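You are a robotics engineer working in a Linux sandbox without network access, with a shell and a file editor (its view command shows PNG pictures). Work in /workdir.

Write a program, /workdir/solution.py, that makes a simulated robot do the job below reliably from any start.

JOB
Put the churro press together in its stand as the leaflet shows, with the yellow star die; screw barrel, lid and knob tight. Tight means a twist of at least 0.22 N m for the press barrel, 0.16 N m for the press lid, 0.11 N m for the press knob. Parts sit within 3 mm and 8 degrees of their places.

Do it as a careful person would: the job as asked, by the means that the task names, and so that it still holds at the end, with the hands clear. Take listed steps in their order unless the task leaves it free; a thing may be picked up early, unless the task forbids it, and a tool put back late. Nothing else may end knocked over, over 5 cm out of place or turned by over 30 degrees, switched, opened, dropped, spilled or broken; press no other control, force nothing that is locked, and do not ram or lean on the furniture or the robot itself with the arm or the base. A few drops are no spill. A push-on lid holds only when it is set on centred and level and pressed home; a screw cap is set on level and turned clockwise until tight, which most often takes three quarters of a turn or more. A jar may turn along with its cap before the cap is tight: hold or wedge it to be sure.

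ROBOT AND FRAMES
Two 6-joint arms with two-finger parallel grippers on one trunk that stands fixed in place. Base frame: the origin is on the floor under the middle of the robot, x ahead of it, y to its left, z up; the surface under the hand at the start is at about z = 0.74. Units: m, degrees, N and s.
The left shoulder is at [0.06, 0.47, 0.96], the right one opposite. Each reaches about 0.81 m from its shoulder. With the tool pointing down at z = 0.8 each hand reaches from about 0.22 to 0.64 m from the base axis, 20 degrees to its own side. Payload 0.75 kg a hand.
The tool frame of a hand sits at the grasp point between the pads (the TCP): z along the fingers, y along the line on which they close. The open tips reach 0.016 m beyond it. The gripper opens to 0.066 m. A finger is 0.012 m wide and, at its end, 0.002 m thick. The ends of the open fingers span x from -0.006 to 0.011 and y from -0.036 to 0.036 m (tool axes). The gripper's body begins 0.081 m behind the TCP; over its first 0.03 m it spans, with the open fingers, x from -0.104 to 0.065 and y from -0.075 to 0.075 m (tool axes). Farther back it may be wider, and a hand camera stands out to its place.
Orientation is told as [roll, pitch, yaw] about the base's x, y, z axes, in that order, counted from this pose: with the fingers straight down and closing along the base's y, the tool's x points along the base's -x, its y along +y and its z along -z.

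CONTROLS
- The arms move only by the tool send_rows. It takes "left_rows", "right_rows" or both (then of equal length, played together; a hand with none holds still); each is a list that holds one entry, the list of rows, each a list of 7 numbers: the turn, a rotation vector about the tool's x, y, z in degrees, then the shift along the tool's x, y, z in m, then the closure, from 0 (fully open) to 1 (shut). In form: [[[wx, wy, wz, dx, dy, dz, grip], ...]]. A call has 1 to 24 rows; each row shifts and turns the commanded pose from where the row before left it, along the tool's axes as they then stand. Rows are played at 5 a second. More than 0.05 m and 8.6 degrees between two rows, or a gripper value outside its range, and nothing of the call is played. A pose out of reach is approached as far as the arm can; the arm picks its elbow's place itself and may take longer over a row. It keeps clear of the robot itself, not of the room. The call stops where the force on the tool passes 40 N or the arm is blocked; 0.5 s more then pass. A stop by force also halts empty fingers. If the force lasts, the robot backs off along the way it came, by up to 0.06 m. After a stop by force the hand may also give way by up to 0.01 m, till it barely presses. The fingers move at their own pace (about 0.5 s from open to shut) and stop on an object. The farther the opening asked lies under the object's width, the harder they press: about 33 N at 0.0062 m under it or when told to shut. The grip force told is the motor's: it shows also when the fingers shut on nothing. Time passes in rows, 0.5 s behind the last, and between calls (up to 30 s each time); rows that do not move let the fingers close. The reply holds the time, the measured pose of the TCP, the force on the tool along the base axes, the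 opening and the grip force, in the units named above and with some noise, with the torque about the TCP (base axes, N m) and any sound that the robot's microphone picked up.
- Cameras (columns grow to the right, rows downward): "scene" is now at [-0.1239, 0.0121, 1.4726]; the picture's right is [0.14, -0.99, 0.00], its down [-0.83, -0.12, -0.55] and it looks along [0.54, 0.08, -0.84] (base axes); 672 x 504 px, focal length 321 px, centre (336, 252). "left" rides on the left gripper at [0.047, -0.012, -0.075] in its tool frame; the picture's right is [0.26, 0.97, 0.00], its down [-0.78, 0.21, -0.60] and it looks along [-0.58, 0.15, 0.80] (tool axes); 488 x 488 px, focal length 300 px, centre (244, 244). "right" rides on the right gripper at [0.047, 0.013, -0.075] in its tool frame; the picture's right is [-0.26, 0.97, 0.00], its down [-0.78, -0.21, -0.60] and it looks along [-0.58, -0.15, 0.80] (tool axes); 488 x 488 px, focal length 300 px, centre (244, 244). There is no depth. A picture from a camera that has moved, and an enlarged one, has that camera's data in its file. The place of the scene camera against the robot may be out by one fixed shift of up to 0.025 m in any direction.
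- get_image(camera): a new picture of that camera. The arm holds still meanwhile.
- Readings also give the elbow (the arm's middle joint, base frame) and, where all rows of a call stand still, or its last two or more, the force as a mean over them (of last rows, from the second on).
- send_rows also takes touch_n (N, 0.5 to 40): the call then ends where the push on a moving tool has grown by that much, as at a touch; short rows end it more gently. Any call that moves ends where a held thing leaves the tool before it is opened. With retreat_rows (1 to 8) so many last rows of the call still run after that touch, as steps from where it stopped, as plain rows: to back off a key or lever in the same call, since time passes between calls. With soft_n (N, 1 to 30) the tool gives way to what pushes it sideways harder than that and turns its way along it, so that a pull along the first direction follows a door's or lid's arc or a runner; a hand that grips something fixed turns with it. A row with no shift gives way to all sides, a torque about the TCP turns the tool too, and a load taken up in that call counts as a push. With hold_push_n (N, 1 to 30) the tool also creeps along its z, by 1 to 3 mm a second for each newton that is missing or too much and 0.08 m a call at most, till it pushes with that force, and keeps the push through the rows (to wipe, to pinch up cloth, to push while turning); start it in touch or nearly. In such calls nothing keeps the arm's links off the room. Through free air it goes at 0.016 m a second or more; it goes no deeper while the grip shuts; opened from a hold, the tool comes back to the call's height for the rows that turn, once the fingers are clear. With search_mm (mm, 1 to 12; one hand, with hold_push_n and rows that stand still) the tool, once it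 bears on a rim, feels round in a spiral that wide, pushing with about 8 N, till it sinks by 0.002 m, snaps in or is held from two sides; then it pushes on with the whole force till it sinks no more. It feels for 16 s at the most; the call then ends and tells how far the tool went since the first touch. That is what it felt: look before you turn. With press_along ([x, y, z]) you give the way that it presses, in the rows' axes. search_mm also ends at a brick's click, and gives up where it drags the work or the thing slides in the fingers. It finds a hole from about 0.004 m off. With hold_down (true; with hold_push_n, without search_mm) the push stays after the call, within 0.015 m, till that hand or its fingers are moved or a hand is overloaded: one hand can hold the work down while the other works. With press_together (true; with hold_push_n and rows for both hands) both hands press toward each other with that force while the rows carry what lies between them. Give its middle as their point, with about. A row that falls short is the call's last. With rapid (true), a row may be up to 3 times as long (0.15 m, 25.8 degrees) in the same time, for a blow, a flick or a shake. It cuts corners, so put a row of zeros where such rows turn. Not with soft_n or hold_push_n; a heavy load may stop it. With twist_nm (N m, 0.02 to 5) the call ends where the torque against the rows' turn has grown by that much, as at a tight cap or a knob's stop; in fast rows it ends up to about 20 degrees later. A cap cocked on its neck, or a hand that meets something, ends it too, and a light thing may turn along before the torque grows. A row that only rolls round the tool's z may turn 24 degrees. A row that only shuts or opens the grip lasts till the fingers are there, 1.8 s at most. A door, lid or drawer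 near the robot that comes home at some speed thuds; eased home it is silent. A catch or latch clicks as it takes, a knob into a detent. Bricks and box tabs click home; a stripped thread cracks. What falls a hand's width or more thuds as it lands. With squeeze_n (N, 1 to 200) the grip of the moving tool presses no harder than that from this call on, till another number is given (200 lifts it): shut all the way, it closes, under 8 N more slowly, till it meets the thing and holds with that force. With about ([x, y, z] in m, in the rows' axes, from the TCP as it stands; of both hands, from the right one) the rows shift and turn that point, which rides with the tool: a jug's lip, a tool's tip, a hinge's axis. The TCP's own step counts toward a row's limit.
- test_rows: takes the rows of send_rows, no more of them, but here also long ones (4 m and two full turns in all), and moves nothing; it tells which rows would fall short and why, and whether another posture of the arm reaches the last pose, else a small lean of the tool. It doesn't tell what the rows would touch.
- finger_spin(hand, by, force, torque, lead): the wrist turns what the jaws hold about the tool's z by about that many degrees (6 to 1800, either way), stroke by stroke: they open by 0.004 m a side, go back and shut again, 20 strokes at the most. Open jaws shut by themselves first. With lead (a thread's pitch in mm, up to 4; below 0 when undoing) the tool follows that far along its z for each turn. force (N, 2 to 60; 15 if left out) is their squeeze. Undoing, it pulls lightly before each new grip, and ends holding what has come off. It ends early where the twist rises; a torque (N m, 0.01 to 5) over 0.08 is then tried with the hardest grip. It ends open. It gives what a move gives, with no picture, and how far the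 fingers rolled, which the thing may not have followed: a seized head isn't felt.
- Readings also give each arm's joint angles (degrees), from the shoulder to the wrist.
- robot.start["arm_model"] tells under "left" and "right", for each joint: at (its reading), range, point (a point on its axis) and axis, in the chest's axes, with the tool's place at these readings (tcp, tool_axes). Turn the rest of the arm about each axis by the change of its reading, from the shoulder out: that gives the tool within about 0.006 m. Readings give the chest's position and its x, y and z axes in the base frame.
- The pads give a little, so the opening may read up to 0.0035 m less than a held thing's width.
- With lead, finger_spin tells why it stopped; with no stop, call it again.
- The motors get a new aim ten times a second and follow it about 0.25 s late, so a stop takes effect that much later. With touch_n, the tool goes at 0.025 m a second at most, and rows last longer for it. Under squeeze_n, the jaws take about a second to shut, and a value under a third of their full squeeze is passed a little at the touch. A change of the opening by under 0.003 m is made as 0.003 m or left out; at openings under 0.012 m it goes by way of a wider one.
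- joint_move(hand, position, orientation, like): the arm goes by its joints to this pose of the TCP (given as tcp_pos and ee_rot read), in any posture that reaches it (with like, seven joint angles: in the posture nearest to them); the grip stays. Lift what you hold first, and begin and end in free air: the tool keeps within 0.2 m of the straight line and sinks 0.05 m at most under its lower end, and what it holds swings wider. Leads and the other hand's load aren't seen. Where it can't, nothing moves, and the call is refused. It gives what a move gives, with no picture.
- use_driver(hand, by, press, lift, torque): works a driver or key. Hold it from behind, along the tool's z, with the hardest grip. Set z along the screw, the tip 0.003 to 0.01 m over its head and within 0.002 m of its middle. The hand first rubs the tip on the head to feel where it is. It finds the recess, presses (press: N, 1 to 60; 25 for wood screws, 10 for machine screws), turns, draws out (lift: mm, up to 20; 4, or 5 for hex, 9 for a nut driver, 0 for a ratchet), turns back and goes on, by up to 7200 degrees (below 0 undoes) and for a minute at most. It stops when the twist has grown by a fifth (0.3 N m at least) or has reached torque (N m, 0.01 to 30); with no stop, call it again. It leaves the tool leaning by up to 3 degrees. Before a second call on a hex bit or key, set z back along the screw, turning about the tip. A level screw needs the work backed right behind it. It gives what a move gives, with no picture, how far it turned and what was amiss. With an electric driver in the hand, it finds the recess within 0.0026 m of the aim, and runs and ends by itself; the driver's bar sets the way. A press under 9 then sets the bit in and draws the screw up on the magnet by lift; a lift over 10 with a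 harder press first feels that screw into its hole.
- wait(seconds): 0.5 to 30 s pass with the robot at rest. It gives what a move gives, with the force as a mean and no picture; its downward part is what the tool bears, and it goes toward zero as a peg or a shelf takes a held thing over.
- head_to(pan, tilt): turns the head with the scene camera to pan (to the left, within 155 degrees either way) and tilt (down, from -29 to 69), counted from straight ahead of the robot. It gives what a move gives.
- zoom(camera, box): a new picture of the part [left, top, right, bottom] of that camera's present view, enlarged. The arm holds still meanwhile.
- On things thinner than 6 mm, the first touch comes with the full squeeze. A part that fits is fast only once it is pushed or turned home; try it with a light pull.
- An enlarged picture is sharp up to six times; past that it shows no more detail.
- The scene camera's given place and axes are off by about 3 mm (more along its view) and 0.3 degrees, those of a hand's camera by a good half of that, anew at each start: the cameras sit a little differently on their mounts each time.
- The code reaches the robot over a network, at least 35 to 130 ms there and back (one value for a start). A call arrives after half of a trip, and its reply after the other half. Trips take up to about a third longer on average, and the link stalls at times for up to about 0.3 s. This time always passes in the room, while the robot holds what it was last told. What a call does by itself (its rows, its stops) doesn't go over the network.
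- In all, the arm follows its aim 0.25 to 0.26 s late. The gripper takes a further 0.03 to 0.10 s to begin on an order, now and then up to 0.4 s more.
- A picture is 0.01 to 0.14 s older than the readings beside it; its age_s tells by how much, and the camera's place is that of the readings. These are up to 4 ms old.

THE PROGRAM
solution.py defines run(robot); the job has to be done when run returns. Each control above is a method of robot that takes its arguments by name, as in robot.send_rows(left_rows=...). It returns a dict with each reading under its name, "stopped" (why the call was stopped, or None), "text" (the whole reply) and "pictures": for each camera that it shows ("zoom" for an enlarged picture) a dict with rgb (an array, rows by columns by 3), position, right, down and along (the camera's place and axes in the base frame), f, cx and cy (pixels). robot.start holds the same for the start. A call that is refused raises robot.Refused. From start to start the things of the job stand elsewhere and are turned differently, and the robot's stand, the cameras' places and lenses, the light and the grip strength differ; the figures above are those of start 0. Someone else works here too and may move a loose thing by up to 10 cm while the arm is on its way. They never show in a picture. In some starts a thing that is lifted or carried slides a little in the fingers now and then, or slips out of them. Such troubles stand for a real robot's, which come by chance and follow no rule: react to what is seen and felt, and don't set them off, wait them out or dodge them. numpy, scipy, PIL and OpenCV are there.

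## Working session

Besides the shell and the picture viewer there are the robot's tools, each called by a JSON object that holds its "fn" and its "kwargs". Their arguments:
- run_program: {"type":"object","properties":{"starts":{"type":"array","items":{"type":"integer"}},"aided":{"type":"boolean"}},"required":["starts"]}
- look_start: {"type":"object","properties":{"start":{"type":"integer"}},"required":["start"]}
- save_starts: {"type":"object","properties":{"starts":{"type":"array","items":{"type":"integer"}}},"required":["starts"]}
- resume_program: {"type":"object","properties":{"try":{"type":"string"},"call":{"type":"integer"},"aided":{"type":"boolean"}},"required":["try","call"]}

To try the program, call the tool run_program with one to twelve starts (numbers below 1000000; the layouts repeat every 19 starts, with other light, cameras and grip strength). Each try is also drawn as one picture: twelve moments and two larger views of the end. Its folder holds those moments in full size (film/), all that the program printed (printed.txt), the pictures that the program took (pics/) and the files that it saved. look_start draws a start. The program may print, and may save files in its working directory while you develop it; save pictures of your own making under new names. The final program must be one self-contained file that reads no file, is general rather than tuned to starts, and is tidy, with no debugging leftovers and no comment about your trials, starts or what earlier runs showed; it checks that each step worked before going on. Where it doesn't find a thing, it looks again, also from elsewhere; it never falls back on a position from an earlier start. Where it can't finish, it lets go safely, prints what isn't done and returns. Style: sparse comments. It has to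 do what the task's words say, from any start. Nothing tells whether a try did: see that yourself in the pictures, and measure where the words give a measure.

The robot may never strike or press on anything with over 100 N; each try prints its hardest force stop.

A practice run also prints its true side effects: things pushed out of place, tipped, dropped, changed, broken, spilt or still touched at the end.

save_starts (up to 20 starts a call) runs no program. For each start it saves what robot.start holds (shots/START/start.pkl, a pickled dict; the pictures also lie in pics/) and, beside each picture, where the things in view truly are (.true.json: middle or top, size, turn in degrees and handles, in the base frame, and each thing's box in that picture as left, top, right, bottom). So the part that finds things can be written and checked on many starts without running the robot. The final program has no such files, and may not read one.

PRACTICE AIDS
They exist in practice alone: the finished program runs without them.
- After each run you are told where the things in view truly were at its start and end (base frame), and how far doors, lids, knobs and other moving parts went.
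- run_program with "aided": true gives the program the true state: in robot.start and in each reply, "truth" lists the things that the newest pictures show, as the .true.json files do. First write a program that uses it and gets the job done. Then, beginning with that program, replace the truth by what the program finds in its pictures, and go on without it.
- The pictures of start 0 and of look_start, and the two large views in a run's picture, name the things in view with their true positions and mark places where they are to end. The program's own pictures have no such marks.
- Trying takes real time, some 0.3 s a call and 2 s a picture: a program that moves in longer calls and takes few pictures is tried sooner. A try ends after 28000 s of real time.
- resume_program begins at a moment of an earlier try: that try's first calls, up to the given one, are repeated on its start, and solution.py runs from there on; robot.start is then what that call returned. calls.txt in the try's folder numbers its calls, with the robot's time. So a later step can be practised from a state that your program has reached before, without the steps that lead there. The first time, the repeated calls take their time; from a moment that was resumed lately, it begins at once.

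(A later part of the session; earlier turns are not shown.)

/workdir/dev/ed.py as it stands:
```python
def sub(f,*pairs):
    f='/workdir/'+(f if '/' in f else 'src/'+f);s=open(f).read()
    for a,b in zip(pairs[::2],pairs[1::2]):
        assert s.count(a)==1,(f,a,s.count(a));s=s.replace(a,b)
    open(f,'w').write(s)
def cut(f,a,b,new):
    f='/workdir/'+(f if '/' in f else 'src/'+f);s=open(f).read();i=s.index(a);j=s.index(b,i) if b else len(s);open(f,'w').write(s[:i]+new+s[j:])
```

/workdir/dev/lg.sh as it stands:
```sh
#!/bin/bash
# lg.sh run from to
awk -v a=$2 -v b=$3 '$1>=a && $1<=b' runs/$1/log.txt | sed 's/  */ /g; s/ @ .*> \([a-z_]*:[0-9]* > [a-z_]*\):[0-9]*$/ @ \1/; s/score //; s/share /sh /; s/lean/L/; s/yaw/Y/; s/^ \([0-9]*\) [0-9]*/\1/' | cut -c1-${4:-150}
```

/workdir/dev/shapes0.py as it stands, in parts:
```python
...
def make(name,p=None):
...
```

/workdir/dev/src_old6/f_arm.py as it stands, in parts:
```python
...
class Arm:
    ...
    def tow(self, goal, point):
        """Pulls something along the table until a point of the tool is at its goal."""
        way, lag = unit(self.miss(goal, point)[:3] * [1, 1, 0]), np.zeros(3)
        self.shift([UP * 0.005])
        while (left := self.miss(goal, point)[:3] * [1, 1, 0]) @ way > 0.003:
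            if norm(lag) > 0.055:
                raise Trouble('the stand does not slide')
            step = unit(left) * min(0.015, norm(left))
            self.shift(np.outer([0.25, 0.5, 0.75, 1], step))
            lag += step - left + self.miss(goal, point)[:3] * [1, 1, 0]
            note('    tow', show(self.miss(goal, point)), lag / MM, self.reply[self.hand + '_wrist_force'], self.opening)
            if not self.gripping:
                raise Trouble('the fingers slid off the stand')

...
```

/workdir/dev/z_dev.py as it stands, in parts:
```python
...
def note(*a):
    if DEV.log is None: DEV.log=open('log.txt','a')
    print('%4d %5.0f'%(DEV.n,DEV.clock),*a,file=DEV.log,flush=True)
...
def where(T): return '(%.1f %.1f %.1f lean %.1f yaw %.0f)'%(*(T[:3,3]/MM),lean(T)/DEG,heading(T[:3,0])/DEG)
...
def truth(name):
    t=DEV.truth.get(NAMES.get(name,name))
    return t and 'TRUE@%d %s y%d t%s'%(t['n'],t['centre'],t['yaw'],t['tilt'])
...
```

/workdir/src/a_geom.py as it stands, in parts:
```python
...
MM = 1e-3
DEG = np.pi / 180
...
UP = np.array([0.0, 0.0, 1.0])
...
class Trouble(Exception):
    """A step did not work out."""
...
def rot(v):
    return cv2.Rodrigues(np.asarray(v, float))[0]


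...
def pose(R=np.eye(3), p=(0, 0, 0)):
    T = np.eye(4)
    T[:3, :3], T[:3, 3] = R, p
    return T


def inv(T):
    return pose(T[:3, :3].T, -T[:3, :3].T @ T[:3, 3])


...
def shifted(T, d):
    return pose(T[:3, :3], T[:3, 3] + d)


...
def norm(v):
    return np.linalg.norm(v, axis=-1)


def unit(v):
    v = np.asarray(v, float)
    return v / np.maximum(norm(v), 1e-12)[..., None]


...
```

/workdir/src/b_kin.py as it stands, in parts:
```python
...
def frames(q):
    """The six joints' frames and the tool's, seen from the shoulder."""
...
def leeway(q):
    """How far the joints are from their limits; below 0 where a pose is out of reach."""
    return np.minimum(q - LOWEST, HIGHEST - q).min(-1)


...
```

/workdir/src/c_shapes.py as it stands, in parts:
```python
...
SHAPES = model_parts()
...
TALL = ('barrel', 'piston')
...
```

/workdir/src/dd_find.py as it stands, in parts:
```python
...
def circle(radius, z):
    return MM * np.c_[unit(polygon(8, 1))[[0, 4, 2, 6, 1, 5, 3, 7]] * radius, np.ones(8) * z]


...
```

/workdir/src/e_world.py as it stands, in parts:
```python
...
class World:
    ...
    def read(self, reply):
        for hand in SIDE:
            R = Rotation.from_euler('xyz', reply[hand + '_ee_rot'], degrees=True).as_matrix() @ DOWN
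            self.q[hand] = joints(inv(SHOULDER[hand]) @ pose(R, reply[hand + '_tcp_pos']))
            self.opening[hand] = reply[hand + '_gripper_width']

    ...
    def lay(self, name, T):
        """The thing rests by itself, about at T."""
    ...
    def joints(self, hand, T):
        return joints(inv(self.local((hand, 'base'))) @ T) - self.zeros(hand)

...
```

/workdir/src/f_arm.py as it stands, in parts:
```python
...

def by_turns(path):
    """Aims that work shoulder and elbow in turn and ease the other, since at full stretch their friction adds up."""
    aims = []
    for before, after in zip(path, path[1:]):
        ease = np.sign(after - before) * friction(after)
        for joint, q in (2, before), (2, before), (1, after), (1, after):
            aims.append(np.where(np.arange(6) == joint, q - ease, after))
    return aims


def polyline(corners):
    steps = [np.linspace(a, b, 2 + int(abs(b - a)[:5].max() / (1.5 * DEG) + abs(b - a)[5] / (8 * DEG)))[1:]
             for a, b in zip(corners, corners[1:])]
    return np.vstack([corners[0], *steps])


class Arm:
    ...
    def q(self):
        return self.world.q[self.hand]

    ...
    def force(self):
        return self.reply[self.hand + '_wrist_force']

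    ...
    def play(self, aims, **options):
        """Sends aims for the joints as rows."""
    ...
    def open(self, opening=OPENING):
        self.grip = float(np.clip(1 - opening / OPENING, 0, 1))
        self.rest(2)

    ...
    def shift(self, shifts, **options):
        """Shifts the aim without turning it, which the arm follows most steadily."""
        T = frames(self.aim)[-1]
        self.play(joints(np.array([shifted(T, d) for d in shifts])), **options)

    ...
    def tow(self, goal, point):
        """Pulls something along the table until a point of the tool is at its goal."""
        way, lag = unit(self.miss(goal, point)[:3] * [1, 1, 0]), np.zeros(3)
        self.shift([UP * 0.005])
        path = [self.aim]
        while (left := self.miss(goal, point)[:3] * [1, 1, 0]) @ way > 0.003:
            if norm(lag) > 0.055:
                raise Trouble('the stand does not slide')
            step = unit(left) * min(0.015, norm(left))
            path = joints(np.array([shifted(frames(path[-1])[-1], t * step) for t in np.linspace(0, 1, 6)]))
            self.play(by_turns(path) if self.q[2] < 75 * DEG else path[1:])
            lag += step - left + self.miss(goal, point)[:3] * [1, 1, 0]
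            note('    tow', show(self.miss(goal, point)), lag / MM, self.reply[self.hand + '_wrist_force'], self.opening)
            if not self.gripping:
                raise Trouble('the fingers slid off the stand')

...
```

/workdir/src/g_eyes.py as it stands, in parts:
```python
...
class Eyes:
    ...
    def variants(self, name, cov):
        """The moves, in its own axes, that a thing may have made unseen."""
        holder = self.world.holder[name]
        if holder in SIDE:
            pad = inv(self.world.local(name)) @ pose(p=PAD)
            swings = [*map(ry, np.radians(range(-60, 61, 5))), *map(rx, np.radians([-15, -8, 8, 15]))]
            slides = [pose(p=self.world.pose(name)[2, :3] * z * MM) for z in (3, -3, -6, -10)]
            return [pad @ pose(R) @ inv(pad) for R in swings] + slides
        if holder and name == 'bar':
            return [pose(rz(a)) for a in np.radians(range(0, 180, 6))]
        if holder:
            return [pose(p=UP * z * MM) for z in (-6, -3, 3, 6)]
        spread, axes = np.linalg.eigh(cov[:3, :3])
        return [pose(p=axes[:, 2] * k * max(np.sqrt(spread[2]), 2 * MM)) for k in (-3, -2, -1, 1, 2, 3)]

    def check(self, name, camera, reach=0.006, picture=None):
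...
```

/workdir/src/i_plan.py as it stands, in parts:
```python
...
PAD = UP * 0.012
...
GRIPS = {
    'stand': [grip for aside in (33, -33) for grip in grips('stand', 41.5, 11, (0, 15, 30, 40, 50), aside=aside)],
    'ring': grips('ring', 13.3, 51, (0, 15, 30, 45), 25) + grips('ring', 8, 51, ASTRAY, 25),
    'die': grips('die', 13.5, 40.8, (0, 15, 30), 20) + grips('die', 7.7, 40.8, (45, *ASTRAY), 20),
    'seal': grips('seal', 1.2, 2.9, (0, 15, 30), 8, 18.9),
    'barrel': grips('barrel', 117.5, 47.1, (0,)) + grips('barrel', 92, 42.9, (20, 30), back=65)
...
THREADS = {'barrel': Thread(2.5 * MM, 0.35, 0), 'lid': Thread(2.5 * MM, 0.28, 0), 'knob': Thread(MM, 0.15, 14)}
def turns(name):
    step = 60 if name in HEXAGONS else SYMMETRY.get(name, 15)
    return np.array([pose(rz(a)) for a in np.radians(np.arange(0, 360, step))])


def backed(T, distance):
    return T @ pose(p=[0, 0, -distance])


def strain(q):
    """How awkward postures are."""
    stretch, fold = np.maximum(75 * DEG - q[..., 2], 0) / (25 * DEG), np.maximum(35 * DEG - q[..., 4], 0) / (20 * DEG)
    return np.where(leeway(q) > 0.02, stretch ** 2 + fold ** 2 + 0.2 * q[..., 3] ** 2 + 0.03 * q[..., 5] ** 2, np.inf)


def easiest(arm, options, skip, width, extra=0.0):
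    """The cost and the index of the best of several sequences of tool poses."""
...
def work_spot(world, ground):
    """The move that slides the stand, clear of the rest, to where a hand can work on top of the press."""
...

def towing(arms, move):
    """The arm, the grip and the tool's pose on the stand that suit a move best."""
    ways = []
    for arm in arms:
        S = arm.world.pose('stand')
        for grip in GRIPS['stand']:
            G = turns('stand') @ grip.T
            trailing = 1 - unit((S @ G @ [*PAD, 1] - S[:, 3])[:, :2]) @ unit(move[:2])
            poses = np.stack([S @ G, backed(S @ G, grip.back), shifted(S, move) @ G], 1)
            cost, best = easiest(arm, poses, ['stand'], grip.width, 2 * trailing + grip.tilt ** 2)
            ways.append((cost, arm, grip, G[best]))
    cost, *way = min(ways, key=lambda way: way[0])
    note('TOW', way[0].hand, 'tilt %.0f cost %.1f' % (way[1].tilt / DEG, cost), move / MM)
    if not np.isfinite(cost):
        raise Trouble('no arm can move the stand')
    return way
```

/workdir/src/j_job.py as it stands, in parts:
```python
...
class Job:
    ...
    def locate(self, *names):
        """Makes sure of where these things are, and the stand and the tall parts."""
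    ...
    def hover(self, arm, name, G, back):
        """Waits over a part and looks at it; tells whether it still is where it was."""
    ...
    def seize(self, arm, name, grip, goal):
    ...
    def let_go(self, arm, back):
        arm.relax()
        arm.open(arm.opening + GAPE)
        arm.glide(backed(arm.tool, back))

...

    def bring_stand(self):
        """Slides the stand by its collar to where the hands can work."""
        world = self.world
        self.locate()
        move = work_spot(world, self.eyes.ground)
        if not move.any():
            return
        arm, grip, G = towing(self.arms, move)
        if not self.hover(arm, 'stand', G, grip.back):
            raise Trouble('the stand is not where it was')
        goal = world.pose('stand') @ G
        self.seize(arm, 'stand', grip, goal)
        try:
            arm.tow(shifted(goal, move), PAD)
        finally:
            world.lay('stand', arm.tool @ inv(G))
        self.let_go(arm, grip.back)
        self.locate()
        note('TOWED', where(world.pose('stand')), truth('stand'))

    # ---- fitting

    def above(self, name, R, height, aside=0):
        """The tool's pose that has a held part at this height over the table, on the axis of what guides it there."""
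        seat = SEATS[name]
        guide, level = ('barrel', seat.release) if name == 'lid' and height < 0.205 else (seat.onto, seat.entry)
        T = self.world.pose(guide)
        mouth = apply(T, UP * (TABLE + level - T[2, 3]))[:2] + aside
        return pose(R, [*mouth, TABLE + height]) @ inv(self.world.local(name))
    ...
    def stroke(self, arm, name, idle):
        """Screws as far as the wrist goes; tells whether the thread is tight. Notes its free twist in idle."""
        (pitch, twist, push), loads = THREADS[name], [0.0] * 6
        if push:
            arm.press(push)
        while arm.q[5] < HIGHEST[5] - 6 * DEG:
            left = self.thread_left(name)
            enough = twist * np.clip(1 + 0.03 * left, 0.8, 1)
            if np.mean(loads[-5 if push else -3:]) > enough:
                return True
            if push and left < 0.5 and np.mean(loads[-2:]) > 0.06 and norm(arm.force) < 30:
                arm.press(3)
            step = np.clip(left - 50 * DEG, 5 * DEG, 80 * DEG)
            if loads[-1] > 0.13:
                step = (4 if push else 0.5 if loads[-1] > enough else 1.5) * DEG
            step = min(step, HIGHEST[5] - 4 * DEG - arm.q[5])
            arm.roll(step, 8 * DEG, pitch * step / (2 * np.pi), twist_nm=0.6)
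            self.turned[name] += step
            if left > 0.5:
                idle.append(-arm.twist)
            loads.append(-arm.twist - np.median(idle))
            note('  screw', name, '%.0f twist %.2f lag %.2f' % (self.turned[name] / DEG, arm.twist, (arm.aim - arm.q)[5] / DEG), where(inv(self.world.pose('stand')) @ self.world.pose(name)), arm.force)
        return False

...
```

View /workdir/v/a.png

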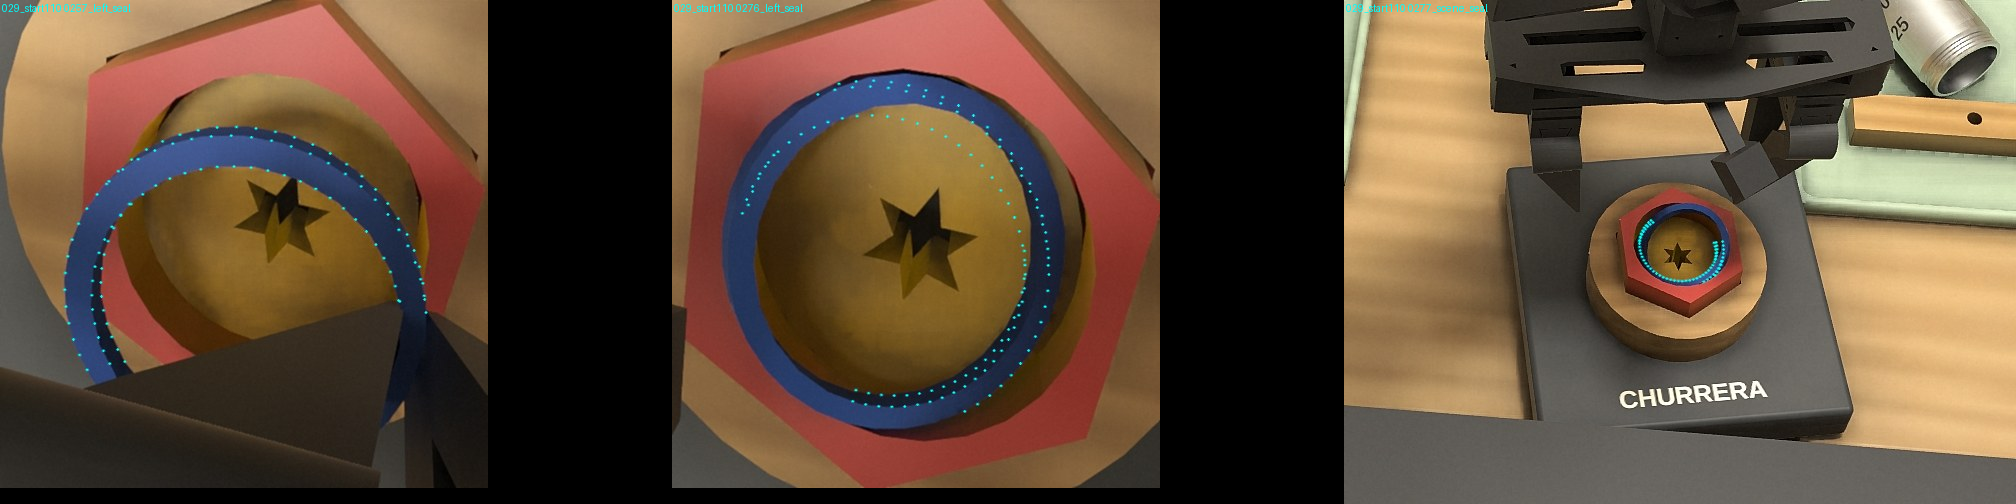

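```bash
cd /workdir && ls dev; cat dev/x12.py; cat dev/ed.py; cat src/dd_find.py
```

```text
V.pkl
build.py
crop.py
ed.py
env0.py
kin0.py
lay.py
lg.sh
lib.py
mont.py
obs0.pkl
old_lower.txt
par.json
plot.py
shapes0.py
sm.sh
src_old1
src_old2
src_old3
src_old4
src_old5
src_old6
src_old7
t1.py
t2.py
t3.py
t4.py
t5.py
t6.py
t7.py
t8.py
t8b.py
t9.py
top.py
tr.sh
u1.py
u10.py
u11.py
u12.py
u13.py
u14.py
u15.py
u16.py
u17.py
u2.py
u3.py
u4.py
u5.py
u6.py
u7.py
u8.py
u9.py
v1.py
v2.py
v3.py
v4.py
v5.py
v6.py
vis0.py
w1.py
x1.py
x10.py
x11.py
x12.py
x13.py
x2.py
x3.py
x4.py
x5.py
x6.py
x7.py
x8.py
x9.py
z_dev.py
def run(robot):
    robot=Spy(robot);job=Job(robot);w=job.world;job.park();a=job.arms[0];out=[]
    def probe(q,j,tag):
        a.follow(polyline([a.q,np.radians(q)]));res=[]
        for sign in (1,-1):
            d=np.eye(6)[j]*sign*DEG;a.play([a.aim+d,a.aim+2*d]);L=[]
            for k in range(7):
                a.play([a.aim+0.7*d]);F=frames(a.q);J=jacobian(F,F[-1,:3,3])
                L.append(((a.aim-a.q)[j]/DEG,-(J.T@np.r_[a.force,a.reply['left_moment']])[j]))
            res.append(np.mean(L,0))
        note(tag,q,'lag mid %.2f half %.2f  torque mid %.3f half %.3f'%((res[0][0]+res[1][0])/2,(res[0][0]-res[1][0])/2,(res[0][1]+res[1][1])/2,(res[0][1]-res[1][1])/2))
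    for q5 in (100,70,45,20): probe([0,-30,110,0,q5,0],4,'J5')
    for q6 in (-135,-90,-45,0,45,90): probe([0,-30,110,0,20,q6],5,'J6')
    probe([0,-30,110,0,100,0],5,'J6 down')
    for q4 in (0,30,60,90): probe([0,-30,115,q4,90,0],3,'J4')
def sub(f,*pairs):
    f='/workdir/'+(f if '/' in f else 'src/'+f);s=open(f).read()
    for a,b in zip(pairs[::2],pairs[1::2]):
        assert s.count(a)==1,(f,a,s.count(a));s=s.replace(a,b)
    open(f,'w').write(s)
def cut(f,a,b,new):
    f='/workdir/'+(f if '/' in f else 'src/'+f);s=open(f).read();i=s.index(a);j=s.index(b,i) if b else len(s);open(f,'w').write(s[:i]+new+s[j:])
# ----------------------------------------------------------------- finding

Look = namedtuple('Look', 'colour points tilts score')
CELL = 0.0035
GRID = np.stack(np.meshgrid(np.arange(0.16, 0.95, CELL), np.arange(-0.75, 0.9, CELL), [TABLE], indexing='ij'), -1)[:, :, 0]


def circle(radius, z):
    return MM * np.c_[unit(polygon(8, 1))[[0, 4, 2, 6, 1, 5, 3, 7]] * radius, np.ones(8) * z]


# Each thing's colour, points that show it, the tilts at which it may rest, and the least score of a true fit.
LOOKS = {
    'stand': Look('dark', circle(64, 24), (0,), 0.6),
    'tray': Look('pale green', circle((115, 85), 6), (0,), 0.5),
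    'second tray': Look('pale green', circle((115, 85), 6), (0,), 0.5),
    'piston': Look('white', circle(12, 14), (0, 94, 85), 0.55),
    'barrel': Look('steel', circle(8, np.linspace(45, 105, 8)), (0, 90, 180, 78, 102), 0.55),
    'ring': Look('red', circle(23, 18), (0, 180, 90, 20), 0.6),
    'lid': Look('red', circle(19, 9), (0, 20, 180, 155, 90), 0.55),
    'die': Look('yellow', circle(15, 16), (0, 42, 20, 180), 0.6),
    'seal': Look('blue', circle(18.9, 2), (0, 20), 0.55),
    'bar': Look('wood', circle((55, 4), 12), (0, 90), 0.6),
    'green die': Look('green', circle(15, 16), (0,), 0.65),
    'white die': Look('white', circle(15, 16), (0,), 0.7),
    'knob': Look('dark', circle(10, 21), (0, 70, 95, 180), 0.55),
    'piston holder': Look('wood', circle(20, 8), (0,), 0.65),
    'die holder': Look('wood', circle(13.5, 10), (0,), 0.75),
}


def cells(P):
    return tuple(np.clip(np.round((P - GRID[0, 0])[..., :2] / CELL).astype(int), 0, np.subtract(GRID.shape[:2], 1)).T)


def disc(radius):
    return cv2.getStructuringElement(cv2.MORPH_ELLIPSE, (2 * round(radius / CELL) + 1,) * 2)


def blobs(mask):
    """The convex outlines of a map's patches, largest first, as rows and columns."""
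    outlines = cv2.findContours(mask.astype(np.uint8), cv2.RETR_EXTERNAL, cv2.CHAIN_APPROX_SIMPLE)[0]
    outlines = sorted(outlines, key=cv2.contourArea, reverse=True)
    return [cv2.approxPolyDP(cv2.convexHull(outline, clockwise=True), 1, True)[:, 0, ::-1] for outline in outlines]


def covered(world, camera, skip, height=0.0):
    """A map of what the robot and the known things hide from a camera."""
    coarse = GRID[1::3, 1::3] + UP * height
    mask = world.screen(camera, skip)(apply(inv(world.pose(camera)), coarse.reshape(-1, 3)))
    return cv2.resize(mask.reshape(coarse.shape[:2]).astype(np.float32), GRID.shape[1::-1]) > 0.5


def distances(world, names, height):
    """A map of how far it is, up to 20 cm, to the nearest of some things."""
    least = np.full(GRID.shape[:2], 0.2)
    for name in names:
        T, shape = world.pose(name), SHAPES[name]
        near = norm(GRID - apply(T, shape.middle)) < shape.size + 0.2
        least[near] = np.minimum(least[near], shape.distance(apply(inv(T), GRID[near] + UP * height)))
    return least


class Ground:
    """Maps of the table from a picture of the scene: how far inside it and how far from anything a point is."""

    def __init__(self, picture, world):
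        P = apply(inv(world.pose('scene')), GRID)
        seen, hsv = picture.inside(picture.pixels(P)), picture.hsv[picture.index(P)]
        sample = hsv[seen & picture.coloured('wood', P) & (abs(GRID[..., 1]) < 0.45)]
        if len(sample) < 1000:
            raise Trouble('the table is not in view')
        wood = seen & (abs(hsv - np.median(sample, 0)) < [3.5, 0.08, 0.4]).all(-1)
        top = (wood | (distances(world, set(TRAYS) & set(world.holder), 0.002) < 0.004)).astype(np.uint8)
        whole = cv2.morphologyEx(cv2.morphologyEx(top, cv2.MORPH_OPEN, disc(0.01)), cv2.MORPH_CLOSE, disc(0.02))
        table = cv2.fillConvexPoly(0 * top, blobs(whole)[0][:, ::-1].copy(), 1)
        self.inset = ndimage.distance_transform_edt(table) * CELL
        known = covered(world, 'scene', TRAYS)
        smooth = picture.edge_maps.max(0)[picture.index(P)] < 0.45
        self.room = ndimage.distance_transform_edt(table & top & smooth & ~known) * CELL
        bulky = cv2.morphologyEx(table & ~top & ~known, cv2.MORPH_OPEN, disc(0.04))
        self.open = (ndimage.maximum_filter1d(table, int(0.12 / CELL), 0) > 0) & (GRID[..., 0] < 0.75)
        self.bulks = []
        for corners in blobs(bulky) if set(HEAVY) <= set(world.holder) else []:
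            section = GRID[tuple(corners.T)]
            middle = section.mean(0)
            self.bulks.append((Shape().solid((section - middle)[:, :2] / MM, 0, 260), pose(p=middle)))
            self.open &= outside(section[:, :2], GRID.reshape(-1, 3)).reshape(seen.shape) > 0.01


def resting(name, tilt):
    """The pose of a thing that lies at this tilt with its middle over the origin."""
    T = pose(rx(tilt)) @ pose(rz(30 * DEG * (name == 'ring')), -SHAPES[name].middle)
    return shifted(T, -UP * apply(T, SHAPES[name].skin())[:, 2].min())


def likely_poses(picture, C, name, tilt, spots, blind):
    """Poses in the room at which a thing's colour and edges show best to a camera at C."""
    shape, look, M, found, tilted = SHAPES[name], LOOKS[name], inv(C), [], resting(name, tilt)
    size = norm(apply(tilted, shape.skin())[:, :2]).max()
    for yaw in np.arange(0, DEG * (360 if tilt else SYMMETRY.get(name, 1)), min(1.5 * CELL / size, 20 * DEG)):
        rest = pose(rz(yaw), UP * 0.007 * (name not in HEAVY)) @ tilted
        left, misses = spots, -4 * blind
        for point in apply(rest, look.points):
            misses = misses + ~picture.coloured(look.colour, apply(M, left + point))
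            left, misses = left[misses < 3], misses[misses < 3]
        cells = left[:, :2] // (0.03 + 2 * size) @ [1, 100]
        for cell in np.unique(cells):
            here = left[cells == cell]
            P, _, normals, _ = picture.outline(shape, M @ shifted(rest, here.mean(0)), lambda Q: Q[:, 2] < 0.02)
            if len(P) > 20:
                few = np.linspace(0, len(P) - 1, 40).astype(int)
                rows, columns = picture.index((here @ M[:3, :3].T)[:, None] + apply(M @ rest, P[few]))
                votes = picture.edge_maps[direction_bins(normals[few]), rows, columns].mean(1)
                found.append((votes.max(), shifted(rest, here[votes.argmax()])))
    best = []
    for _, T in sorted(found, key=lambda entry: -entry[0]):
        if len(best) < 8 and all(norm(apply(T, look.points) - apply(B, look.points)).max() > 0.012 for B in best):
            best.append(T)
    return best


def shows_colour(picture, name, T, hidden):
    P = apply(T, LOOKS[name].points)
    P = P[picture.inside(picture.pixels(P)) & ~hidden(P)]
    return picture.coloured(LOOKS[name].colour, P).sum() >= len(P) / 2


def search(picture, world, camera, name, area):
    """The best fit of a thing anywhere in an area of the table, or None."""
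    C, hidden, shape = world.pose(camera), world.screen(camera, [name]), world.laden(name)
    area = area & picture.inside(picture.pixels(apply(inv(C), GRID))) & ~covered(world, camera, HEAVY, 0.035)
    others, stand = {other for other in world.loose() if (other in TRAYS) == (name in TRAYS)}, {'stand'}
    area &= np.minimum(distances(world, others - stand, 0.012), distances(world, others & stand, 0.04)) > 0.01
    spots = GRID[area] + np.outer(distances(world, others & stand, 0.012)[area] < 0, UP * 0.021)
    blind = covered(world, camera, HEAVY)[area] * (name not in HEAVY)
    doubt = ([4, 4, 1 if name in TRAYS else 15], [0.3, 0.3, 3]) if name in HEAVY else (5, 3)
    fits = [(LOOKS[name].score, None)]

    def attempt(T):
        fit = picture.fit(shape, inv(C) @ T, hidden, covariance(*doubt, T[:3, :3]), (7, 5, 4, 3, 2, 2))
        worth = fit.score * fit.share ** 0.25 - (lean(T) > 0.2) * (0.02 if shape.size > 0.05 else 0.12)
        note_candidate(name, lean(T), C, fit, worth)
        if worth > fits[-1][0] and shows_colour(picture, name, fit.T, hidden):
            fits.append((worth, fit))

    for tilt in np.radians(LOOKS[name].tilts):
        for T in likely_poses(picture, C, name, tilt, spots, blind) if fits[-1][0] < 0.76 else []:
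            attempt(T)
    if name == 'barrel' and len(fits) > 1:
        T = C @ fits[-1][1].T
        for end_for_end in (pose(), pose(rx(np.pi), 2 * shape.middle)):
            for step in circle(3, 0):
                attempt(shifted(T @ end_for_end, step))
    return fits[-1][1]
```

```bash
cd /workdir && export OPENBLAS_NUM_THREADS=1 && cat > /tmp/e.py <<'E'
exec(open('dev/ed.py').read())
cut('f_arm.py','def by_turns','def polyline','')
sub('f_arm.py',"""        self.shift([UP * 0.005])
        path = [self.aim]
""","""        self.shift([UP * 0.008])
""","""            path = joints(np.array([shifted(frames(path[-1])[-1], t * step) for t in np.linspace(0, 1, 6)]))
            self.play(by_turns(path) if self.q[2] < 75 * DEG else path[1:])
""","""            self.shift(np.outer([0.25, 0.5, 0.75, 1], step))
""")
sub('i_plan.py',"""    stretch, fold = np.maximum(75 * DEG - q[..., 2], 0) / (25 * DEG), np.maximum(35 * DEG - q[..., 4], 0) / (20 * DEG)
    return np.where(leeway(q) > 0.02, stretch ** 2 + fold ** 2 + 0.2 * q[..., 3] ** 2 + 0.03 * q[..., 5] ** 2, np.inf)
""","""    reach, fold = np.maximum(75 * DEG - q[..., 2], 0) / (25 * DEG), np.maximum(35 * DEG - q[..., 4], 0) / (20 * DEG)
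    cost = reach ** 2 + 0.3 * reach ** 6 + fold ** 2 + 0.2 * q[..., 3] ** 2 + 0.03 * q[..., 5] ** 2
    return np.where(leeway(q) > 0.02, cost, np.inf)
""")
cut('i_plan.py','def towing',None,'''def towing(arms, move):
    """The arm, the grip and the tool's pose on the stand that suit a move best, and how much of the move they make."""
    S, ways = arms[0].world.pose('stand'), []
    for arm, grip, length in product(arms, GRIPS['stand'], (1, 0.12, 0.07)):
        G, leg = turns('stand') @ grip.T, unit(move) * min(length, norm(move))
        askew = 1 - unit((S @ G @ [*PAD, 1] - S[:, 3])[:, :2]) @ unit(move[:2])
        # In an outstretched arm the joints' friction reads as a large force.
        reach = np.maximum(85 * DEG - arm.world.joints(arm.hand, S @ G)[:, 2], 0) / (10 * DEG)
        poses = np.stack([S @ G, backed(S @ G, grip.back), shifted(S, leg) @ G], 1)
        cost, best = easiest(arm, poses, ['stand'], grip.width, 3 * askew + reach ** 2 + grip.tilt ** 2)
        ways.append((cost + 4 * norm(move - leg) ** 0.5 + arm.failures[id(grip)] ** 3, arm, grip, G[best], leg))
    cost, *way = min(ways, key=lambda way: way[0])
    note('TOW', way[0].hand, 'tilt %.0f cost %.1f' % (way[1].tilt / DEG, cost), move / MM, '%.0f' % (norm(way[3]) / MM), np.degrees(way[0].world.joints(way[0].hand, S @ way[2])).round())
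    if not np.isfinite(cost):
        raise Trouble('no arm can move the stand')
    return way


''')
cut('j_job.py','    def bring_stand','    # ---- fitting','''    def bring_stand(self):
        """Slides the stand by its collar to where the hands can work."""
        world = self.world
        for _ in range(4):
            self.locate()
            note('STAND', where(world.pose('stand')), truth('stand'))
            move = work_spot(world, self.eyes.ground)
            if not move.any():
                return
            arm, grip, G, leg = towing(self.arms, move)
            if self.hover(arm, 'stand', G, grip.back):
                arm.failures[id(grip)] += 1
                goal = world.pose('stand') @ G
                self.seize(arm, 'stand', grip, goal)
                try:
                    arm.tow(shifted(goal, leg), PAD)
                finally:
                    world.lay('stand', arm.tool @ inv(G))
                self.let_go(arm, grip.back)

''')
sub('g_eyes.py',"""        if holder:
            return [pose(p=UP * z * MM) for z in (-6, -3, 3, 6)]
""","""        if holder:
            cocked = [pose(rot(np.cross(UP, unit(edge)) * tilt * DEG), edge) @ pose(p=-edge)
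                      for edge in circle(SHAPES[name].radius / MM, 0) for tilt in (10, 20) if name not in THREADS]
            return [pose(p=UP * z * MM) for z in (-6, -3, 3, 6)] + cocked * (name not in TALL)
""")
sub('j_job.py',"0.5 and np.mean(loads[-2:]) > 0.06 and norm(arm.force) < 30","0.5 and 0.06 < np.mean(loads[-2:]) < enough + 0.01 and norm(arm.force) < 28")
E
python3 /tmp/e.py; head -20 src/a_geom.py; cat src/d_vision.py
```

```text
"""Assembles the churro press with two arms, guided by edge models of its parts."""
import math
from collections import Counter, namedtuple
from copy import copy
from functools import cached_property

import cv2
import numpy as np
from scipy import ndimage
from scipy.linalg import block_diag
from scipy.spatial import ConvexHull
from scipy.spatial.distance import cdist
from scipy.spatial.transform import Rotation

MM = 1e-3
DEG = np.pi / 180
TABLE = 0.74
UP = np.array([0.0, 0.0, 1.0])
DOWN = np.diag([-1.0, 1.0, -1.0])
SIDE = {'left': 1, 'right': -1}
# ---------------------------------------------------------------- pictures

FRAME = {'scene': np.array([672, 504]), 'left': np.array([488, 488]), 'right': np.array([488, 488])}
FINGER_FACES = np.unique(ConvexHull(FINGER).equations.round(6), axis=0)
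Fit = namedtuple('Fit', 'T info score share blur')

# Ranges of hue, saturation and brightness, the last against the bright parts of the picture.
COLOURS = {'red': ((-15, 20), (0.35, 1), (0.08, 9)), 'yellow': ((36, 60), (0.62, 1), (0.25, 9)),
           'green': ((90, 150), (0.34, 1), (0.1, 9)), 'blue': ((195, 250), (0.2, 1), (0.05, 9)),
           'white': ((-60, 300), (0, 0.36), (0.6, 9)), 'dark': ((-60, 300), (0, 0.45), (0, 0.52)),
           'steel': ((-60, 60), (0, 0.48), (0, 9)), 'wood': ((26, 46), (0.4, 0.74), (0.3, 9)),
           'pale green': ((55, 140), (0.1, 0.38), (0.35, 9))}


def fingers_hide(P, eye, opening):
    """Which points the fingers hide from eye, all in the tool's frame."""
    hidden = np.zeros(len(P), bool)
    for side in (1, -1):
        A, B = (X * [1, side, 1] - [0, opening / 2, 0] for X in (P, eye))
        rate = (B - A) @ FINGER_FACES[:, :3].T + 1e-12
        t = (1.5 * MM - FINGER_FACES[:, 3] - A @ FINGER_FACES[:, :3].T) / rate
        hidden |= np.where(rate < 0, t, 0).max(1).clip(0) < np.where(rate > 0, t, 1).min(1).clip(None, 1)
    return hidden


def balls_hide(P, eye, centres, radii):
    rays, C = unit(P - eye), centres - eye
    along = np.clip(rays @ C.T, 0, norm(P - eye)[:, None])
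    return (C * C).sum(1) + along * (along - 2 * rays @ C.T) < radii ** 2


def direction_bins(normals):
    return np.round(heading(normals.T) / np.pi * 12).astype(int) % 12


class Picture:
    """A picture with its edges. Poses and points are in the camera's frame."""

    def __init__(self, data):
        self.rgb = np.asarray(data['rgb'], np.uint8)
        self.f, self.centre = data['f'], np.array([data['cx'], data['cy']]) - 0.5
        self.size, self.masks = np.array(self.rgb.shape[1::-1]), {}
        r, g, b = cv2.split(cv2.GaussianBlur(np.sqrt(self.rgb.astype(np.float32) / 255 + 0.02), (0, 0), 0.9))
        tones = cv2.merge([(r + g + b) / 3, r - g, 0.4 * (r + g) - 0.8 * b])
        self.gx, self.gy = cv2.Sobel(tones, -1, 1, 0) / 8, cv2.Sobel(tones, -1, 0, 1) / 8

    def pixels(self, P):
        return self.centre + self.f * P[..., :2] / np.maximum(P[..., 2:], 1e-3)

    def inside(self, uv, border=3):
        return ((uv > border) & (uv < self.size - 1 - border)).all(-1)

    def index(self, P):
        uv = np.clip(self.pixels(P) + 0.5, 0, self.size - 1).astype(int)
        return uv[..., 1], uv[..., 0]

    @cached_property
    def hsv(self):
        h, s, v = cv2.split(cv2.cvtColor(cv2.blur(self.rgb, (3, 3)).astype(np.float32) / 255, cv2.COLOR_RGB2HSV))
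        return cv2.merge([((h + 60) % 360 - 60) * (s > 0.14), s, v / max(np.percentile(v[::4, ::4], 85), 0.55)])

    def coloured(self, colour, P):
        if colour not in self.masks:
            self.masks[colour] = cv2.inRange(self.hsv, *zip(*COLOURS[colour])) > 0
        return self.masks[colour][self.index(P)]

    @cached_property
    def edge_maps(self):
        """Blurred edge strength in twelve directions."""
        xx, xy, yy = ((a * b).sum(-1) for a, b in ((self.gx, self.gx), (self.gx, self.gy), (self.gy, self.gy)))
        maps = []
        for k in range(12):
            c, s = math.cos(k * math.pi / 12), math.sin(k * math.pi / 12)
            across = np.maximum(xx * c * c + 2 * xy * c * s + yy * s * s, 0)
            e = np.maximum(np.sqrt(across) - 1.5 * np.sqrt(np.maximum(xx + yy - across, 0)) - 0.002, 0)
            maps.append(cv2.GaussianBlur(cv2.dilate(e / (e + 0.012), np.ones((5, 5))), (0, 0), 2.5))
        return np.array(maps)

    def outline(self, shape, T, hidden):
        """Visible edge points, their pixels and normals, and their share of the whole outline."""
        P, along = shape.outline(inv(T)[:3, 3])
        Q = apply(T, P)
        uv = self.pixels(Q)
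        normals = unit(self.pixels(Q + 1e-4 * along @ T[:3, :3].T) - uv)[:, ::-1] * [1, -1]
        ok = self.inside(uv) & ~hidden(Q)
        return P[ok], uv[ok], normals[ok], ok.sum() / max(len(ok), 1)

    def slide(self, shape, T, hidden, reach):
        """Moves a pose across the picture, by reach pixels at most, to where its outline fits best."""
        P, uv, normals, _ = self.outline(shape, T, hidden)
        if len(P) < 12:
            return T
        maps = np.pad(self.edge_maps, ((0, 0), (reach, reach), (reach, reach)))
        bins = direction_bins(normals)
        votes = sum(maps[k, v:v + 2 * reach + 1, u:u + 2 * reach + 1] for (u, v), k in zip(uv.round().astype(int), bins))
        v, u = np.unravel_index(votes.argmax(), votes.shape)
        return shifted(T, np.array([u - reach, v - reach, 0]) * apply(T, P)[:, 2].mean() / self.f)

    def nearest_edges(self, uv, normals, reach):
        """How far along its normal each point finds an edge, and how surely."""
        s = np.arange(-reach - 0.5, reach + 0.6, 0.5)
        line = (uv[:, None] + normals[:, None] * s[None, :, None]).astype(np.float32)
        gx, gy = (cv2.remap(g, line, None, cv2.INTER_CUBIC) for g in (self.gx, self.gy))
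        nx, ny = normals[:, None, :1], normals[:, None, 1:]
        E = np.maximum(norm(gx * nx + gy * ny) - norm(gx * ny - gy * nx), 0)
        mid = E[:, 1:-1]
        peaks = ((mid >= E[:, :-2]) & (mid > E[:, 2:])) * mid / (mid + 0.03) * np.exp(-(s[1:-1] / reach) ** 2)
        j = peaks.argmax(1) + 1
        a, b, c = (E[np.arange(len(j)), j + k] for k in (-1, 0, 1))
        away = s[j] + 0.25 * np.clip((a - c) / np.minimum(a - 2 * b + c, -1e-9), -1, 1)
        return away, (peaks.max(1) > 0) * b * b / (b * b + 0.007 ** 2)

    def fit(self, shape, T, hidden, doubt, reaches=(12, 8, 6, 4, 3, 2, 2)):
        """Pulls a pose, of covariance doubt, onto the edges near its outline."""
        first, stiffness = T, np.linalg.inv(doubt)
        for reach in reaches:
            P, uv, normals, share = self.outline(shape, T, hidden)
            if len(P) < 16:
                return Fit(T, np.zeros((6, 6)), 0.0, 0.0, MM)
            away, sure = self.nearest_edges(uv, normals, reach)
            Q = apply(T, P)
            g = np.c_[normals, -(normals * Q[:, :2]).sum(1) / Q[:, 2]] * (self.f / Q[:, 2:]) @ T[:3, :3]
            J = np.c_[g, np.cross(P, g)]
            noise = np.hypot(0.35, 0.08 * MM * self.f / Q[:, 2].mean())
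            pull, d = stiffness @ offset(T, first), np.zeros(6)
            for _ in range(4):
                w = sure / (1 + ((away - J @ d) / (0.3 * reach + 0.1)) ** 2) ** 2 * min(1, 30 / len(P)) / noise ** 2
                info = (J.T * w) @ J
                d = np.linalg.solve(info + stiffness, (J.T * w) @ away + pull)
            T = nudged(T, d)
        score = (sure * (abs(away - J @ d) < 2.5 * noise + 0.2)).mean()
        return Fit(T, info, score, share, noise * Q[:, 2].mean() / self.f / shape.size)
```

```bash
cd /workdir && dev/lg.sh 029_start96 28 40 150 | grep -E "stand|TROUBLE"; dev/lg.sh 029_start110 48 60 150 | grep -E "stand|TROUBLE"; echo; dev/lg.sh 029_start108 165 185 150 | grep -E " die |TROUBLE" | grep -vE "green|white|holder"; dev/lg.sh 029_start96 862 882 150 | grep -E "knob|TROUBLE"; dev/lg.sh 029_start112 812 832 150 | grep -E "knob|TROUBLE"
```

```text
30 see stand left 0.19 sh 0.99 chi 14.7 [ 3.32 1.91 -3.11 -0.13 -0.01 0.60] (458.3 27.2 736.9 L 0.1 Y 84)
31 see stand scene 0.17 sh 1.00 chi 207.8 [ 3.60 0.62 2.61 0.03 0.04 -0.77] (458.5 26.0 742.6 L 0.1 Y 83)
31 TROUBLE the stand is not where it was @ prepare:1540 > calibrate:1305
40 see stand scene 0.21 sh 1.00 chi 200.1 [ 3.79 0.09 2.76 0.10 0.02 -0.91] (458.7 25.4 742.8 L 0.1 Y 83)
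40 FIND stand scene 0.97 (521.0 49.8 740.0 L 0.0 Y 80) TRUE@40 [0.525, 0.052, 0.765] y-100 t0
50 see stand right 0.14 sh 0.98 chi 17.8 [21.29 -10.44 12.15 0.16 0.53 0.20] (528.9 -12.3 752.2 L 0.6 Y 99)
51 see stand scene 0.07 sh 1.00 chi 0.1 [-0.03 0.11 0.01 -0.04 -0.03 0.00] (507.5 -1.7 740.0 L 0.0 Y 99)
51 TROUBLE the stand is not where it was @ prepare:1540 > calibrate:1305
60 see stand scene 0.12 sh 1.00 chi 870.0 [-1.51 11.54 1.51 -0.01 -0.05 -3.95] (506.1 9.7 741.5 L 0.0 Y 95)
60 FIND stand scene 0.95 (442.5 2.9 740.0 L 0.0 Y 98) TRUE@60 [0.439, 0.006, 0.765] y-82 t0

170 see die scene 0.96 sh 1.00 chi 0.1 [-0.04 -0.08 0.18 0.03 -0.17 0.00] (259.6 414.6 739.8 L 0.4 Y 0)
170 PLAN die left tilt 0 cost 1.1 (direct 1.1, first 0.3 last 0.4) 0
173 see die left 0.15 sh 1.00 chi 3353.3 [ 1.39 14.13 -1.76 1.86 1.41 0.00] (261.0 428.8 737.9 L 2.1 Y 0)
173 TROUBLE the die is not where it was @ pick:1590 > hover
182 FIND die scene 0.98 (247.5 465.3 742.3 L 0.4 Y 0) TRUE@182 [0.248, 0.464, 0.749] y-108 t0
182 PLAN die left tilt 0 cost 2.3 (direct 2.3, first 0.3 last 0.4) 0
185 see die left 0.94 sh 1.00 chi 1.2 [ 1.11 1.68 -2.96 0.35 0.15 0.00] (248.6 466.9 739.4 L 0.1 Y 0)
185 PICK die (248.7 466.8 739.8 L 0.2 Y 0) TRUE@185 [0.248, 0.464, 0.749] y-108 t0
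867 see knob scene 0.75 sh 1.00 chi 0.0 [ 0.63 -0.51 -1.08 0.09 0.13 -0.03] (344.4 -348.8 746.5 L 61.1 Y -130)
867 PLAN knob right tilt 45 cost 7.0 (direct inf, first 1.0 last 0.4) (387.5 34.0 740.0 L 0.0 Y 0)
870 see knob right 0.28 sh 1.00 chi 67.0 [-3.74 4.13 1.35 -0.34 -0.66 0.30] (340.0 -344.2 748.9 L 62.0 Y -130)
870 TROUBLE the knob is not where it was @ pick:1590 > hover
879 FIND knob scene 0.86 (331.0 -337.6 740.3 L 1.1 Y 0) TRUE@879 [0.33, -0.34, 0.753] y135 t0
879 PLAN knob right tilt 30 cost 6.2 (direct inf, first 0.3 last 0.4) (387.5 34.0 740.0 L 0.0 Y 0)
882 see knob right 0.95 sh 1.00 chi 2.7 [-0.05 -0.37 -0.67 0.62 -0.21 0.01] (330.9 -338.0 739.6 L 1.0 Y 0)
882 PICK knob (331.0 -337.9 740.0 L 1.0 Y 0) TRUE@882 [0.33, -0.34, 0.753] y135 t0
817 see knob scene 0.81 sh 1.00 chi 0.0 [ 0.58 -0.30 -0.94 0.04 0.11 -0.02] (340.6 -242.6 742.5 L 57.6 Y -117)
817 PLAN knob right tilt 30 cost 6.2 (direct inf, first 0.8 last 0.5) (324.5 34.0 740.0 L 0.0 Y 0)
820 see knob right 0.51 sh 1.00 chi 23.9 [ 0.25 1.41 -0.47 3.64 1.33 4.14] (340.5 -241.0 742.7 L 55.0 Y -112)
820 TROUBLE the knob is not where it was @ pick:1590 > hover
829 FIND knob scene 0.81 (325.3 -234.8 737.7 L 1.4 Y 0) TRUE@829 [0.322, -0.234, 0.753] y66 t0
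829 PLAN knob right tilt 15 cost 5.6 (direct inf, first 0.3 last 0.5) (324.5 34.0 740.0 L 0.0 Y 0)
832 see knob right 0.84 sh 1.00 chi 6.6 [-1.28 1.24 1.52 2.23 0.53 0.03] (324.0 -233.6 739.2 L 1.5 Y 0)
832 PICK knob (324.2 -233.9 739.4 L 0.9 Y -0) TRUE@832 [0.322, -0.234, 0.753] y66 t0
```

```bash
cd /workdir && dev/lg.sh 029_start112 880 1000 150 | grep -vE "lower|screw" | head -70
```

```text
883 CLOSED knob 28.2 32.3 [ 0.03 -0.25 0.31 0.09 -0.18 0.15]
885 see knob left 0.95 sh 0.62 chi 0.4 [-0.32 0.12 0.40 -0.29 0.21 0.00] (323.9 35.0 776.3 L 0.3 Y -60)
885 in hand knob 28.2 (0.1 -0.1 -28.0 L 0.2 Y 0) TRUE@885 [0.321, 0.035, 0.79] y5 t0
887 travel left [ -45. 7. 86. -1. 87. -148.] miss [ 0.48 -0.29 1.99 -0.21 -1.83 0.56]
888 see stand scene 0.94 sh 0.53 chi 0.1 [-0.14 -0.03 0.14 -0.02 0.04 0.03] (376.7 177.2 740.1 L 0.1 Y -1)
889 see stand left 0.87 sh 0.21 chi 0.5 [ 0.22 -0.09 -0.43 0.01 -0.11 0.02] (377.0 177.1 739.6 L 0.1 Y -1)
890 see piston scene 0.86 sh 0.12 chi 0.0 [ 0.01 -0.04 0.18 0.01 -0.01 0.00] (377.5 176.5 792.9 L 0.5 Y 59)
891 see piston left 0.95 sh 0.16 chi 0.9 [ 0.71 0.38 0.27 0.04 0.08 0.01] (378.2 176.9 793.0 L 0.5 Y 59)
892 see knob scene 0.93 sh 0.33 chi 6.0 [ 0.72 0.24 0.21 1.17 -1.47 0.00] (340.7 186.2 1001.8 L 1.7 Y 104)
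893 see knob left 0.94 sh 0.63 chi 0.1 [-0.06 -0.06 -0.02 -0.17 0.08 -0.00] (340.2 185.9 1001.8 L 0.5 Y 104)
893 in hand knob 28.2 (0.0 -0.3 -27.8 L 0.8 Y 0) TRUE@893 [0.337, 0.186, 1.015] y170 t0
895 line up [-0.67 -0.15 5.30 0.57 0.09 0.06]
896 line up [ 1.54 -1.48 3.17 -0.09 -0.58 0.03]
897 line up [-0.81 -0.53 1.95 -0.02 -0.46 0.03]
898 line up [ 0.29 0.59 1.45 -0.01 -0.46 0.02]
906 SUNK knob left 4.1 (0.3 -2.3 248.1 L 0.3 Y 105)
909 see bar scene 0.90 sh 0.76 chi 3.2 [ 0.24 0.01 0.09 -0.03 -0.25 -0.37] (377.2 175.5 962.0 L 0.1 Y 178)
910 see bar left 0.87 sh 0.61 chi 3.1 [ 0.39 0.30 -0.23 -0.13 0.02 -0.23] (377.4 175.8 961.7 L 0.2 Y 178)
910 CAUGHT False (0.4 -1.7 221.7 L 0.1 Y 179) TRUE@910 [0.374, 0.176, 0.97] y-2 t0
913 travel left [ -45. 8. 85. -2. 88. -148.] miss [ 0.08 0.16 0.6 -0.32 -0.98 0.26]
914 see stand scene 0.94 sh 0.53 chi 0.0 [-0.12 -0.02 0.12 -0.02 0.04 0.03] (376.7 177.2 740.1 L 0.1 Y -1)
915 see stand left 0.83 sh 0.28 chi 1.8 [ 0.32 -0.31 -0.19 0.01 -0.07 -0.01] (377.1 176.9 739.8 L 0.1 Y -1)
916 see piston scene 0.76 sh 0.12 chi 0.0 [-0.01 -0.02 0.15 -0.02 -0.03 -0.00] (377.5 176.5 792.8 L 0.5 Y 59)
917 see piston left 0.92 sh 0.17 chi 1.9 [ 0.60 0.37 1.73 0.20 0.10 0.05] (378.1 176.9 794.4 L 0.5 Y 59)
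918 see knob scene 0.91 sh 0.35 chi 2.0 [ 0.22 0.28 -0.23 0.51 -0.91 0.01] (340.0 181.9 1005.6 L 0.8 Y 104)
919 see knob left 0.95 sh 0.64 chi 0.1 [-0.01 -0.05 0.03 -0.14 0.09 -0.00] (339.8 181.6 1005.8 L 0.3 Y 104)
919 in hand knob 28.2 (0.1 -0.3 -27.9 L 1.1 Y 0) TRUE@919 [0.336, 0.182, 1.019] y169 t1
921 line up [-1.23 0.04 3.79 0.25 -0.05 0.14]
922 line up [ 1.72 -1.10 3.94 -0.23 -0.58 0.03]
923 line up [-0.07 0.42 1.74 -0.23 -0.58 0.02]
932 SUNK knob left 4.0 (-0.3 -1.9 248.0 L 0.3 Y 105)
935 see bar scene 0.88 sh 0.77 chi 0.2 [ 0.66 -0.04 -0.19 0.02 -0.19 -0.59] (377.6 175.5 961.7 L 0.1 Y 178)
936 see bar left 0.87 sh 0.65 chi 0.9 [-0.03 0.23 -0.31 -0.14 0.02 -0.06] (377.2 175.6 961.7 L 0.0 Y 178)
936 CAUGHT False (0.4 -1.8 221.9 L 0.1 Y 179) TRUE@936 [0.374, 0.176, 0.97] y-2 t0
939 travel left [ -44. 8. 85. -2. 88. -148.] miss [ 0.14 0.34 0.39 -0.22 -0.84 0.52]
940 see stand scene 0.94 sh 0.53 chi 0.0 [-0.13 -0.02 0.13 -0.02 0.03 0.03] (376.7 177.2 740.1 L 0.1 Y -1)
941 see stand left 0.82 sh 0.28 chi 0.4 [-0.14 -0.11 -0.25 0.03 -0.02 -0.01] (376.7 177.1 739.7 L 0.0 Y -1)
942 see piston scene 0.80 sh 0.12 chi 0.1 [ 0.06 -0.29 0.14 -0.05 -0.06 -0.00] (377.6 176.2 792.9 L 0.5 Y 59)
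943 see piston left 0.92 sh 0.16 chi 1.7 [ 0.32 0.19 1.76 0.22 0.15 0.06] (377.8 176.7 794.5 L 0.5 Y 59)
944 see knob scene 0.93 sh 0.35 chi 2.0 [ 0.24 0.36 -0.11 0.46 -0.75 0.00] (340.9 182.2 1005.5 L 0.7 Y 104)
945 see knob left 0.98 sh 0.63 chi 0.0 [-0.03 -0.06 0.05 -0.09 0.14 -0.00] (340.7 181.9 1005.6 L 0.2 Y 104)
945 in hand knob 28.2 (0.1 -0.4 -27.9 L 1.3 Y 0) TRUE@945 [0.337, 0.183, 1.019] y169 t1
947 line up [-1.16 0.41 5.10 0.23 0.08 0.34]
948 line up [ 2.01 -2.27 4.18 -0.50 -0.71 0.22]
949 line up [ 0.40 0.38 2.21 0.17 -0.04 0.23]
958 SUNK knob left 4.0 (-0.0 -2.5 248.1 L 0.7 Y 105)
961 see bar scene 0.89 sh 0.74 chi 1.8 [ 0.20 1.47 -0.48 -0.05 -0.12 -0.16] (377.1 177.0 961.4 L 0.1 Y 178)
962 see bar left 0.87 sh 0.60 chi 0.9 [ 0.03 0.28 -0.03 -0.05 0.11 -0.00] (376.7 177.0 961.9 L 0.1 Y 178)
962 CAUGHT False (-0.2 -0.4 221.9 L 0.1 Y 178) TRUE@962 [0.373, 0.178, 0.97] y-2 t0
965 travel left [ -44. 8. 85. -3. 88. -148.] miss [ 0.37 -0.13 0.99 -0.19 -1.36 0.36]
966 see stand scene 0.93 sh 0.53 chi 0.0 [-0.12 -0.04 0.13 -0.02 0.04 0.03] (376.7 177.2 740.1 L 0.1 Y -1)
967 see stand left 0.89 sh 0.24 chi 0.7 [ 0.25 0.16 -0.28 0.04 -0.06 0.01] (377.1 177.4 739.7 L 0.1 Y -1)
968 see piston scene 0.90 sh 0.12 chi 0.0 [ 0.02 -0.14 -0.06 -0.07 -0.05 -0.00] (377.6 176.4 792.8 L 0.5 Y 59)
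969 see piston left 0.78 sh 0.18 chi 1.1 [ 0.96 0.44 0.15 0.03 0.02 0.01] (378.5 176.9 793.0 L 0.5 Y 59)
970 see knob scene 0.91 sh 0.36 chi 1.0 [ 0.25 0.07 -0.14 0.35 -0.59 0.01] (341.6 183.7 1005.6 L 0.8 Y 104)
971 see knob left 0.98 sh 0.63 chi 0.1 [-0.00 -0.05 0.09 -0.03 0.14 -0.00] (341.3 183.6 1005.8 L 0.5 Y 104)
971 in hand knob 28.2 (0.1 -0.4 -27.9 L 1.3 Y 0) TRUE@971 [0.338, 0.184, 1.019] y170 t1
973 line up [-0.52 0.52 4.30 0.39 0.08 -0.05]
974 line up [ 2.09 -1.51 3.86 -0.27 -0.59 -0.17]
975 line up [ 0.46 -0.43 2.78 -0.35 -0.71 -0.18]
976 line up [-0.42 0.24 3.90 -0.03 0.09 0.14]
989 SUNK knob left -0.2 (0.6 -1.2 243.8 L 0.7 Y 105)
992 see bar scene 0.93 sh 0.69 chi 73.0 [ 5.47 2.71 6.18 0.86 -0.05 -2.46] (382.4 178.2 968.0 L 0.8 Y 175)
993 see bar left 0.89 sh 0.58 chi 44.2 [-5.38 -1.44 5.04 0.13 0.50 0.29] (377.0 176.8 973.1 L 1.0 Y 176)
993 CAUGHT True (0.6 -0.5 232.8 L 1.0 Y 176) TRUE@993 [0.374, 0.177, 0.981] y-4 t1
```

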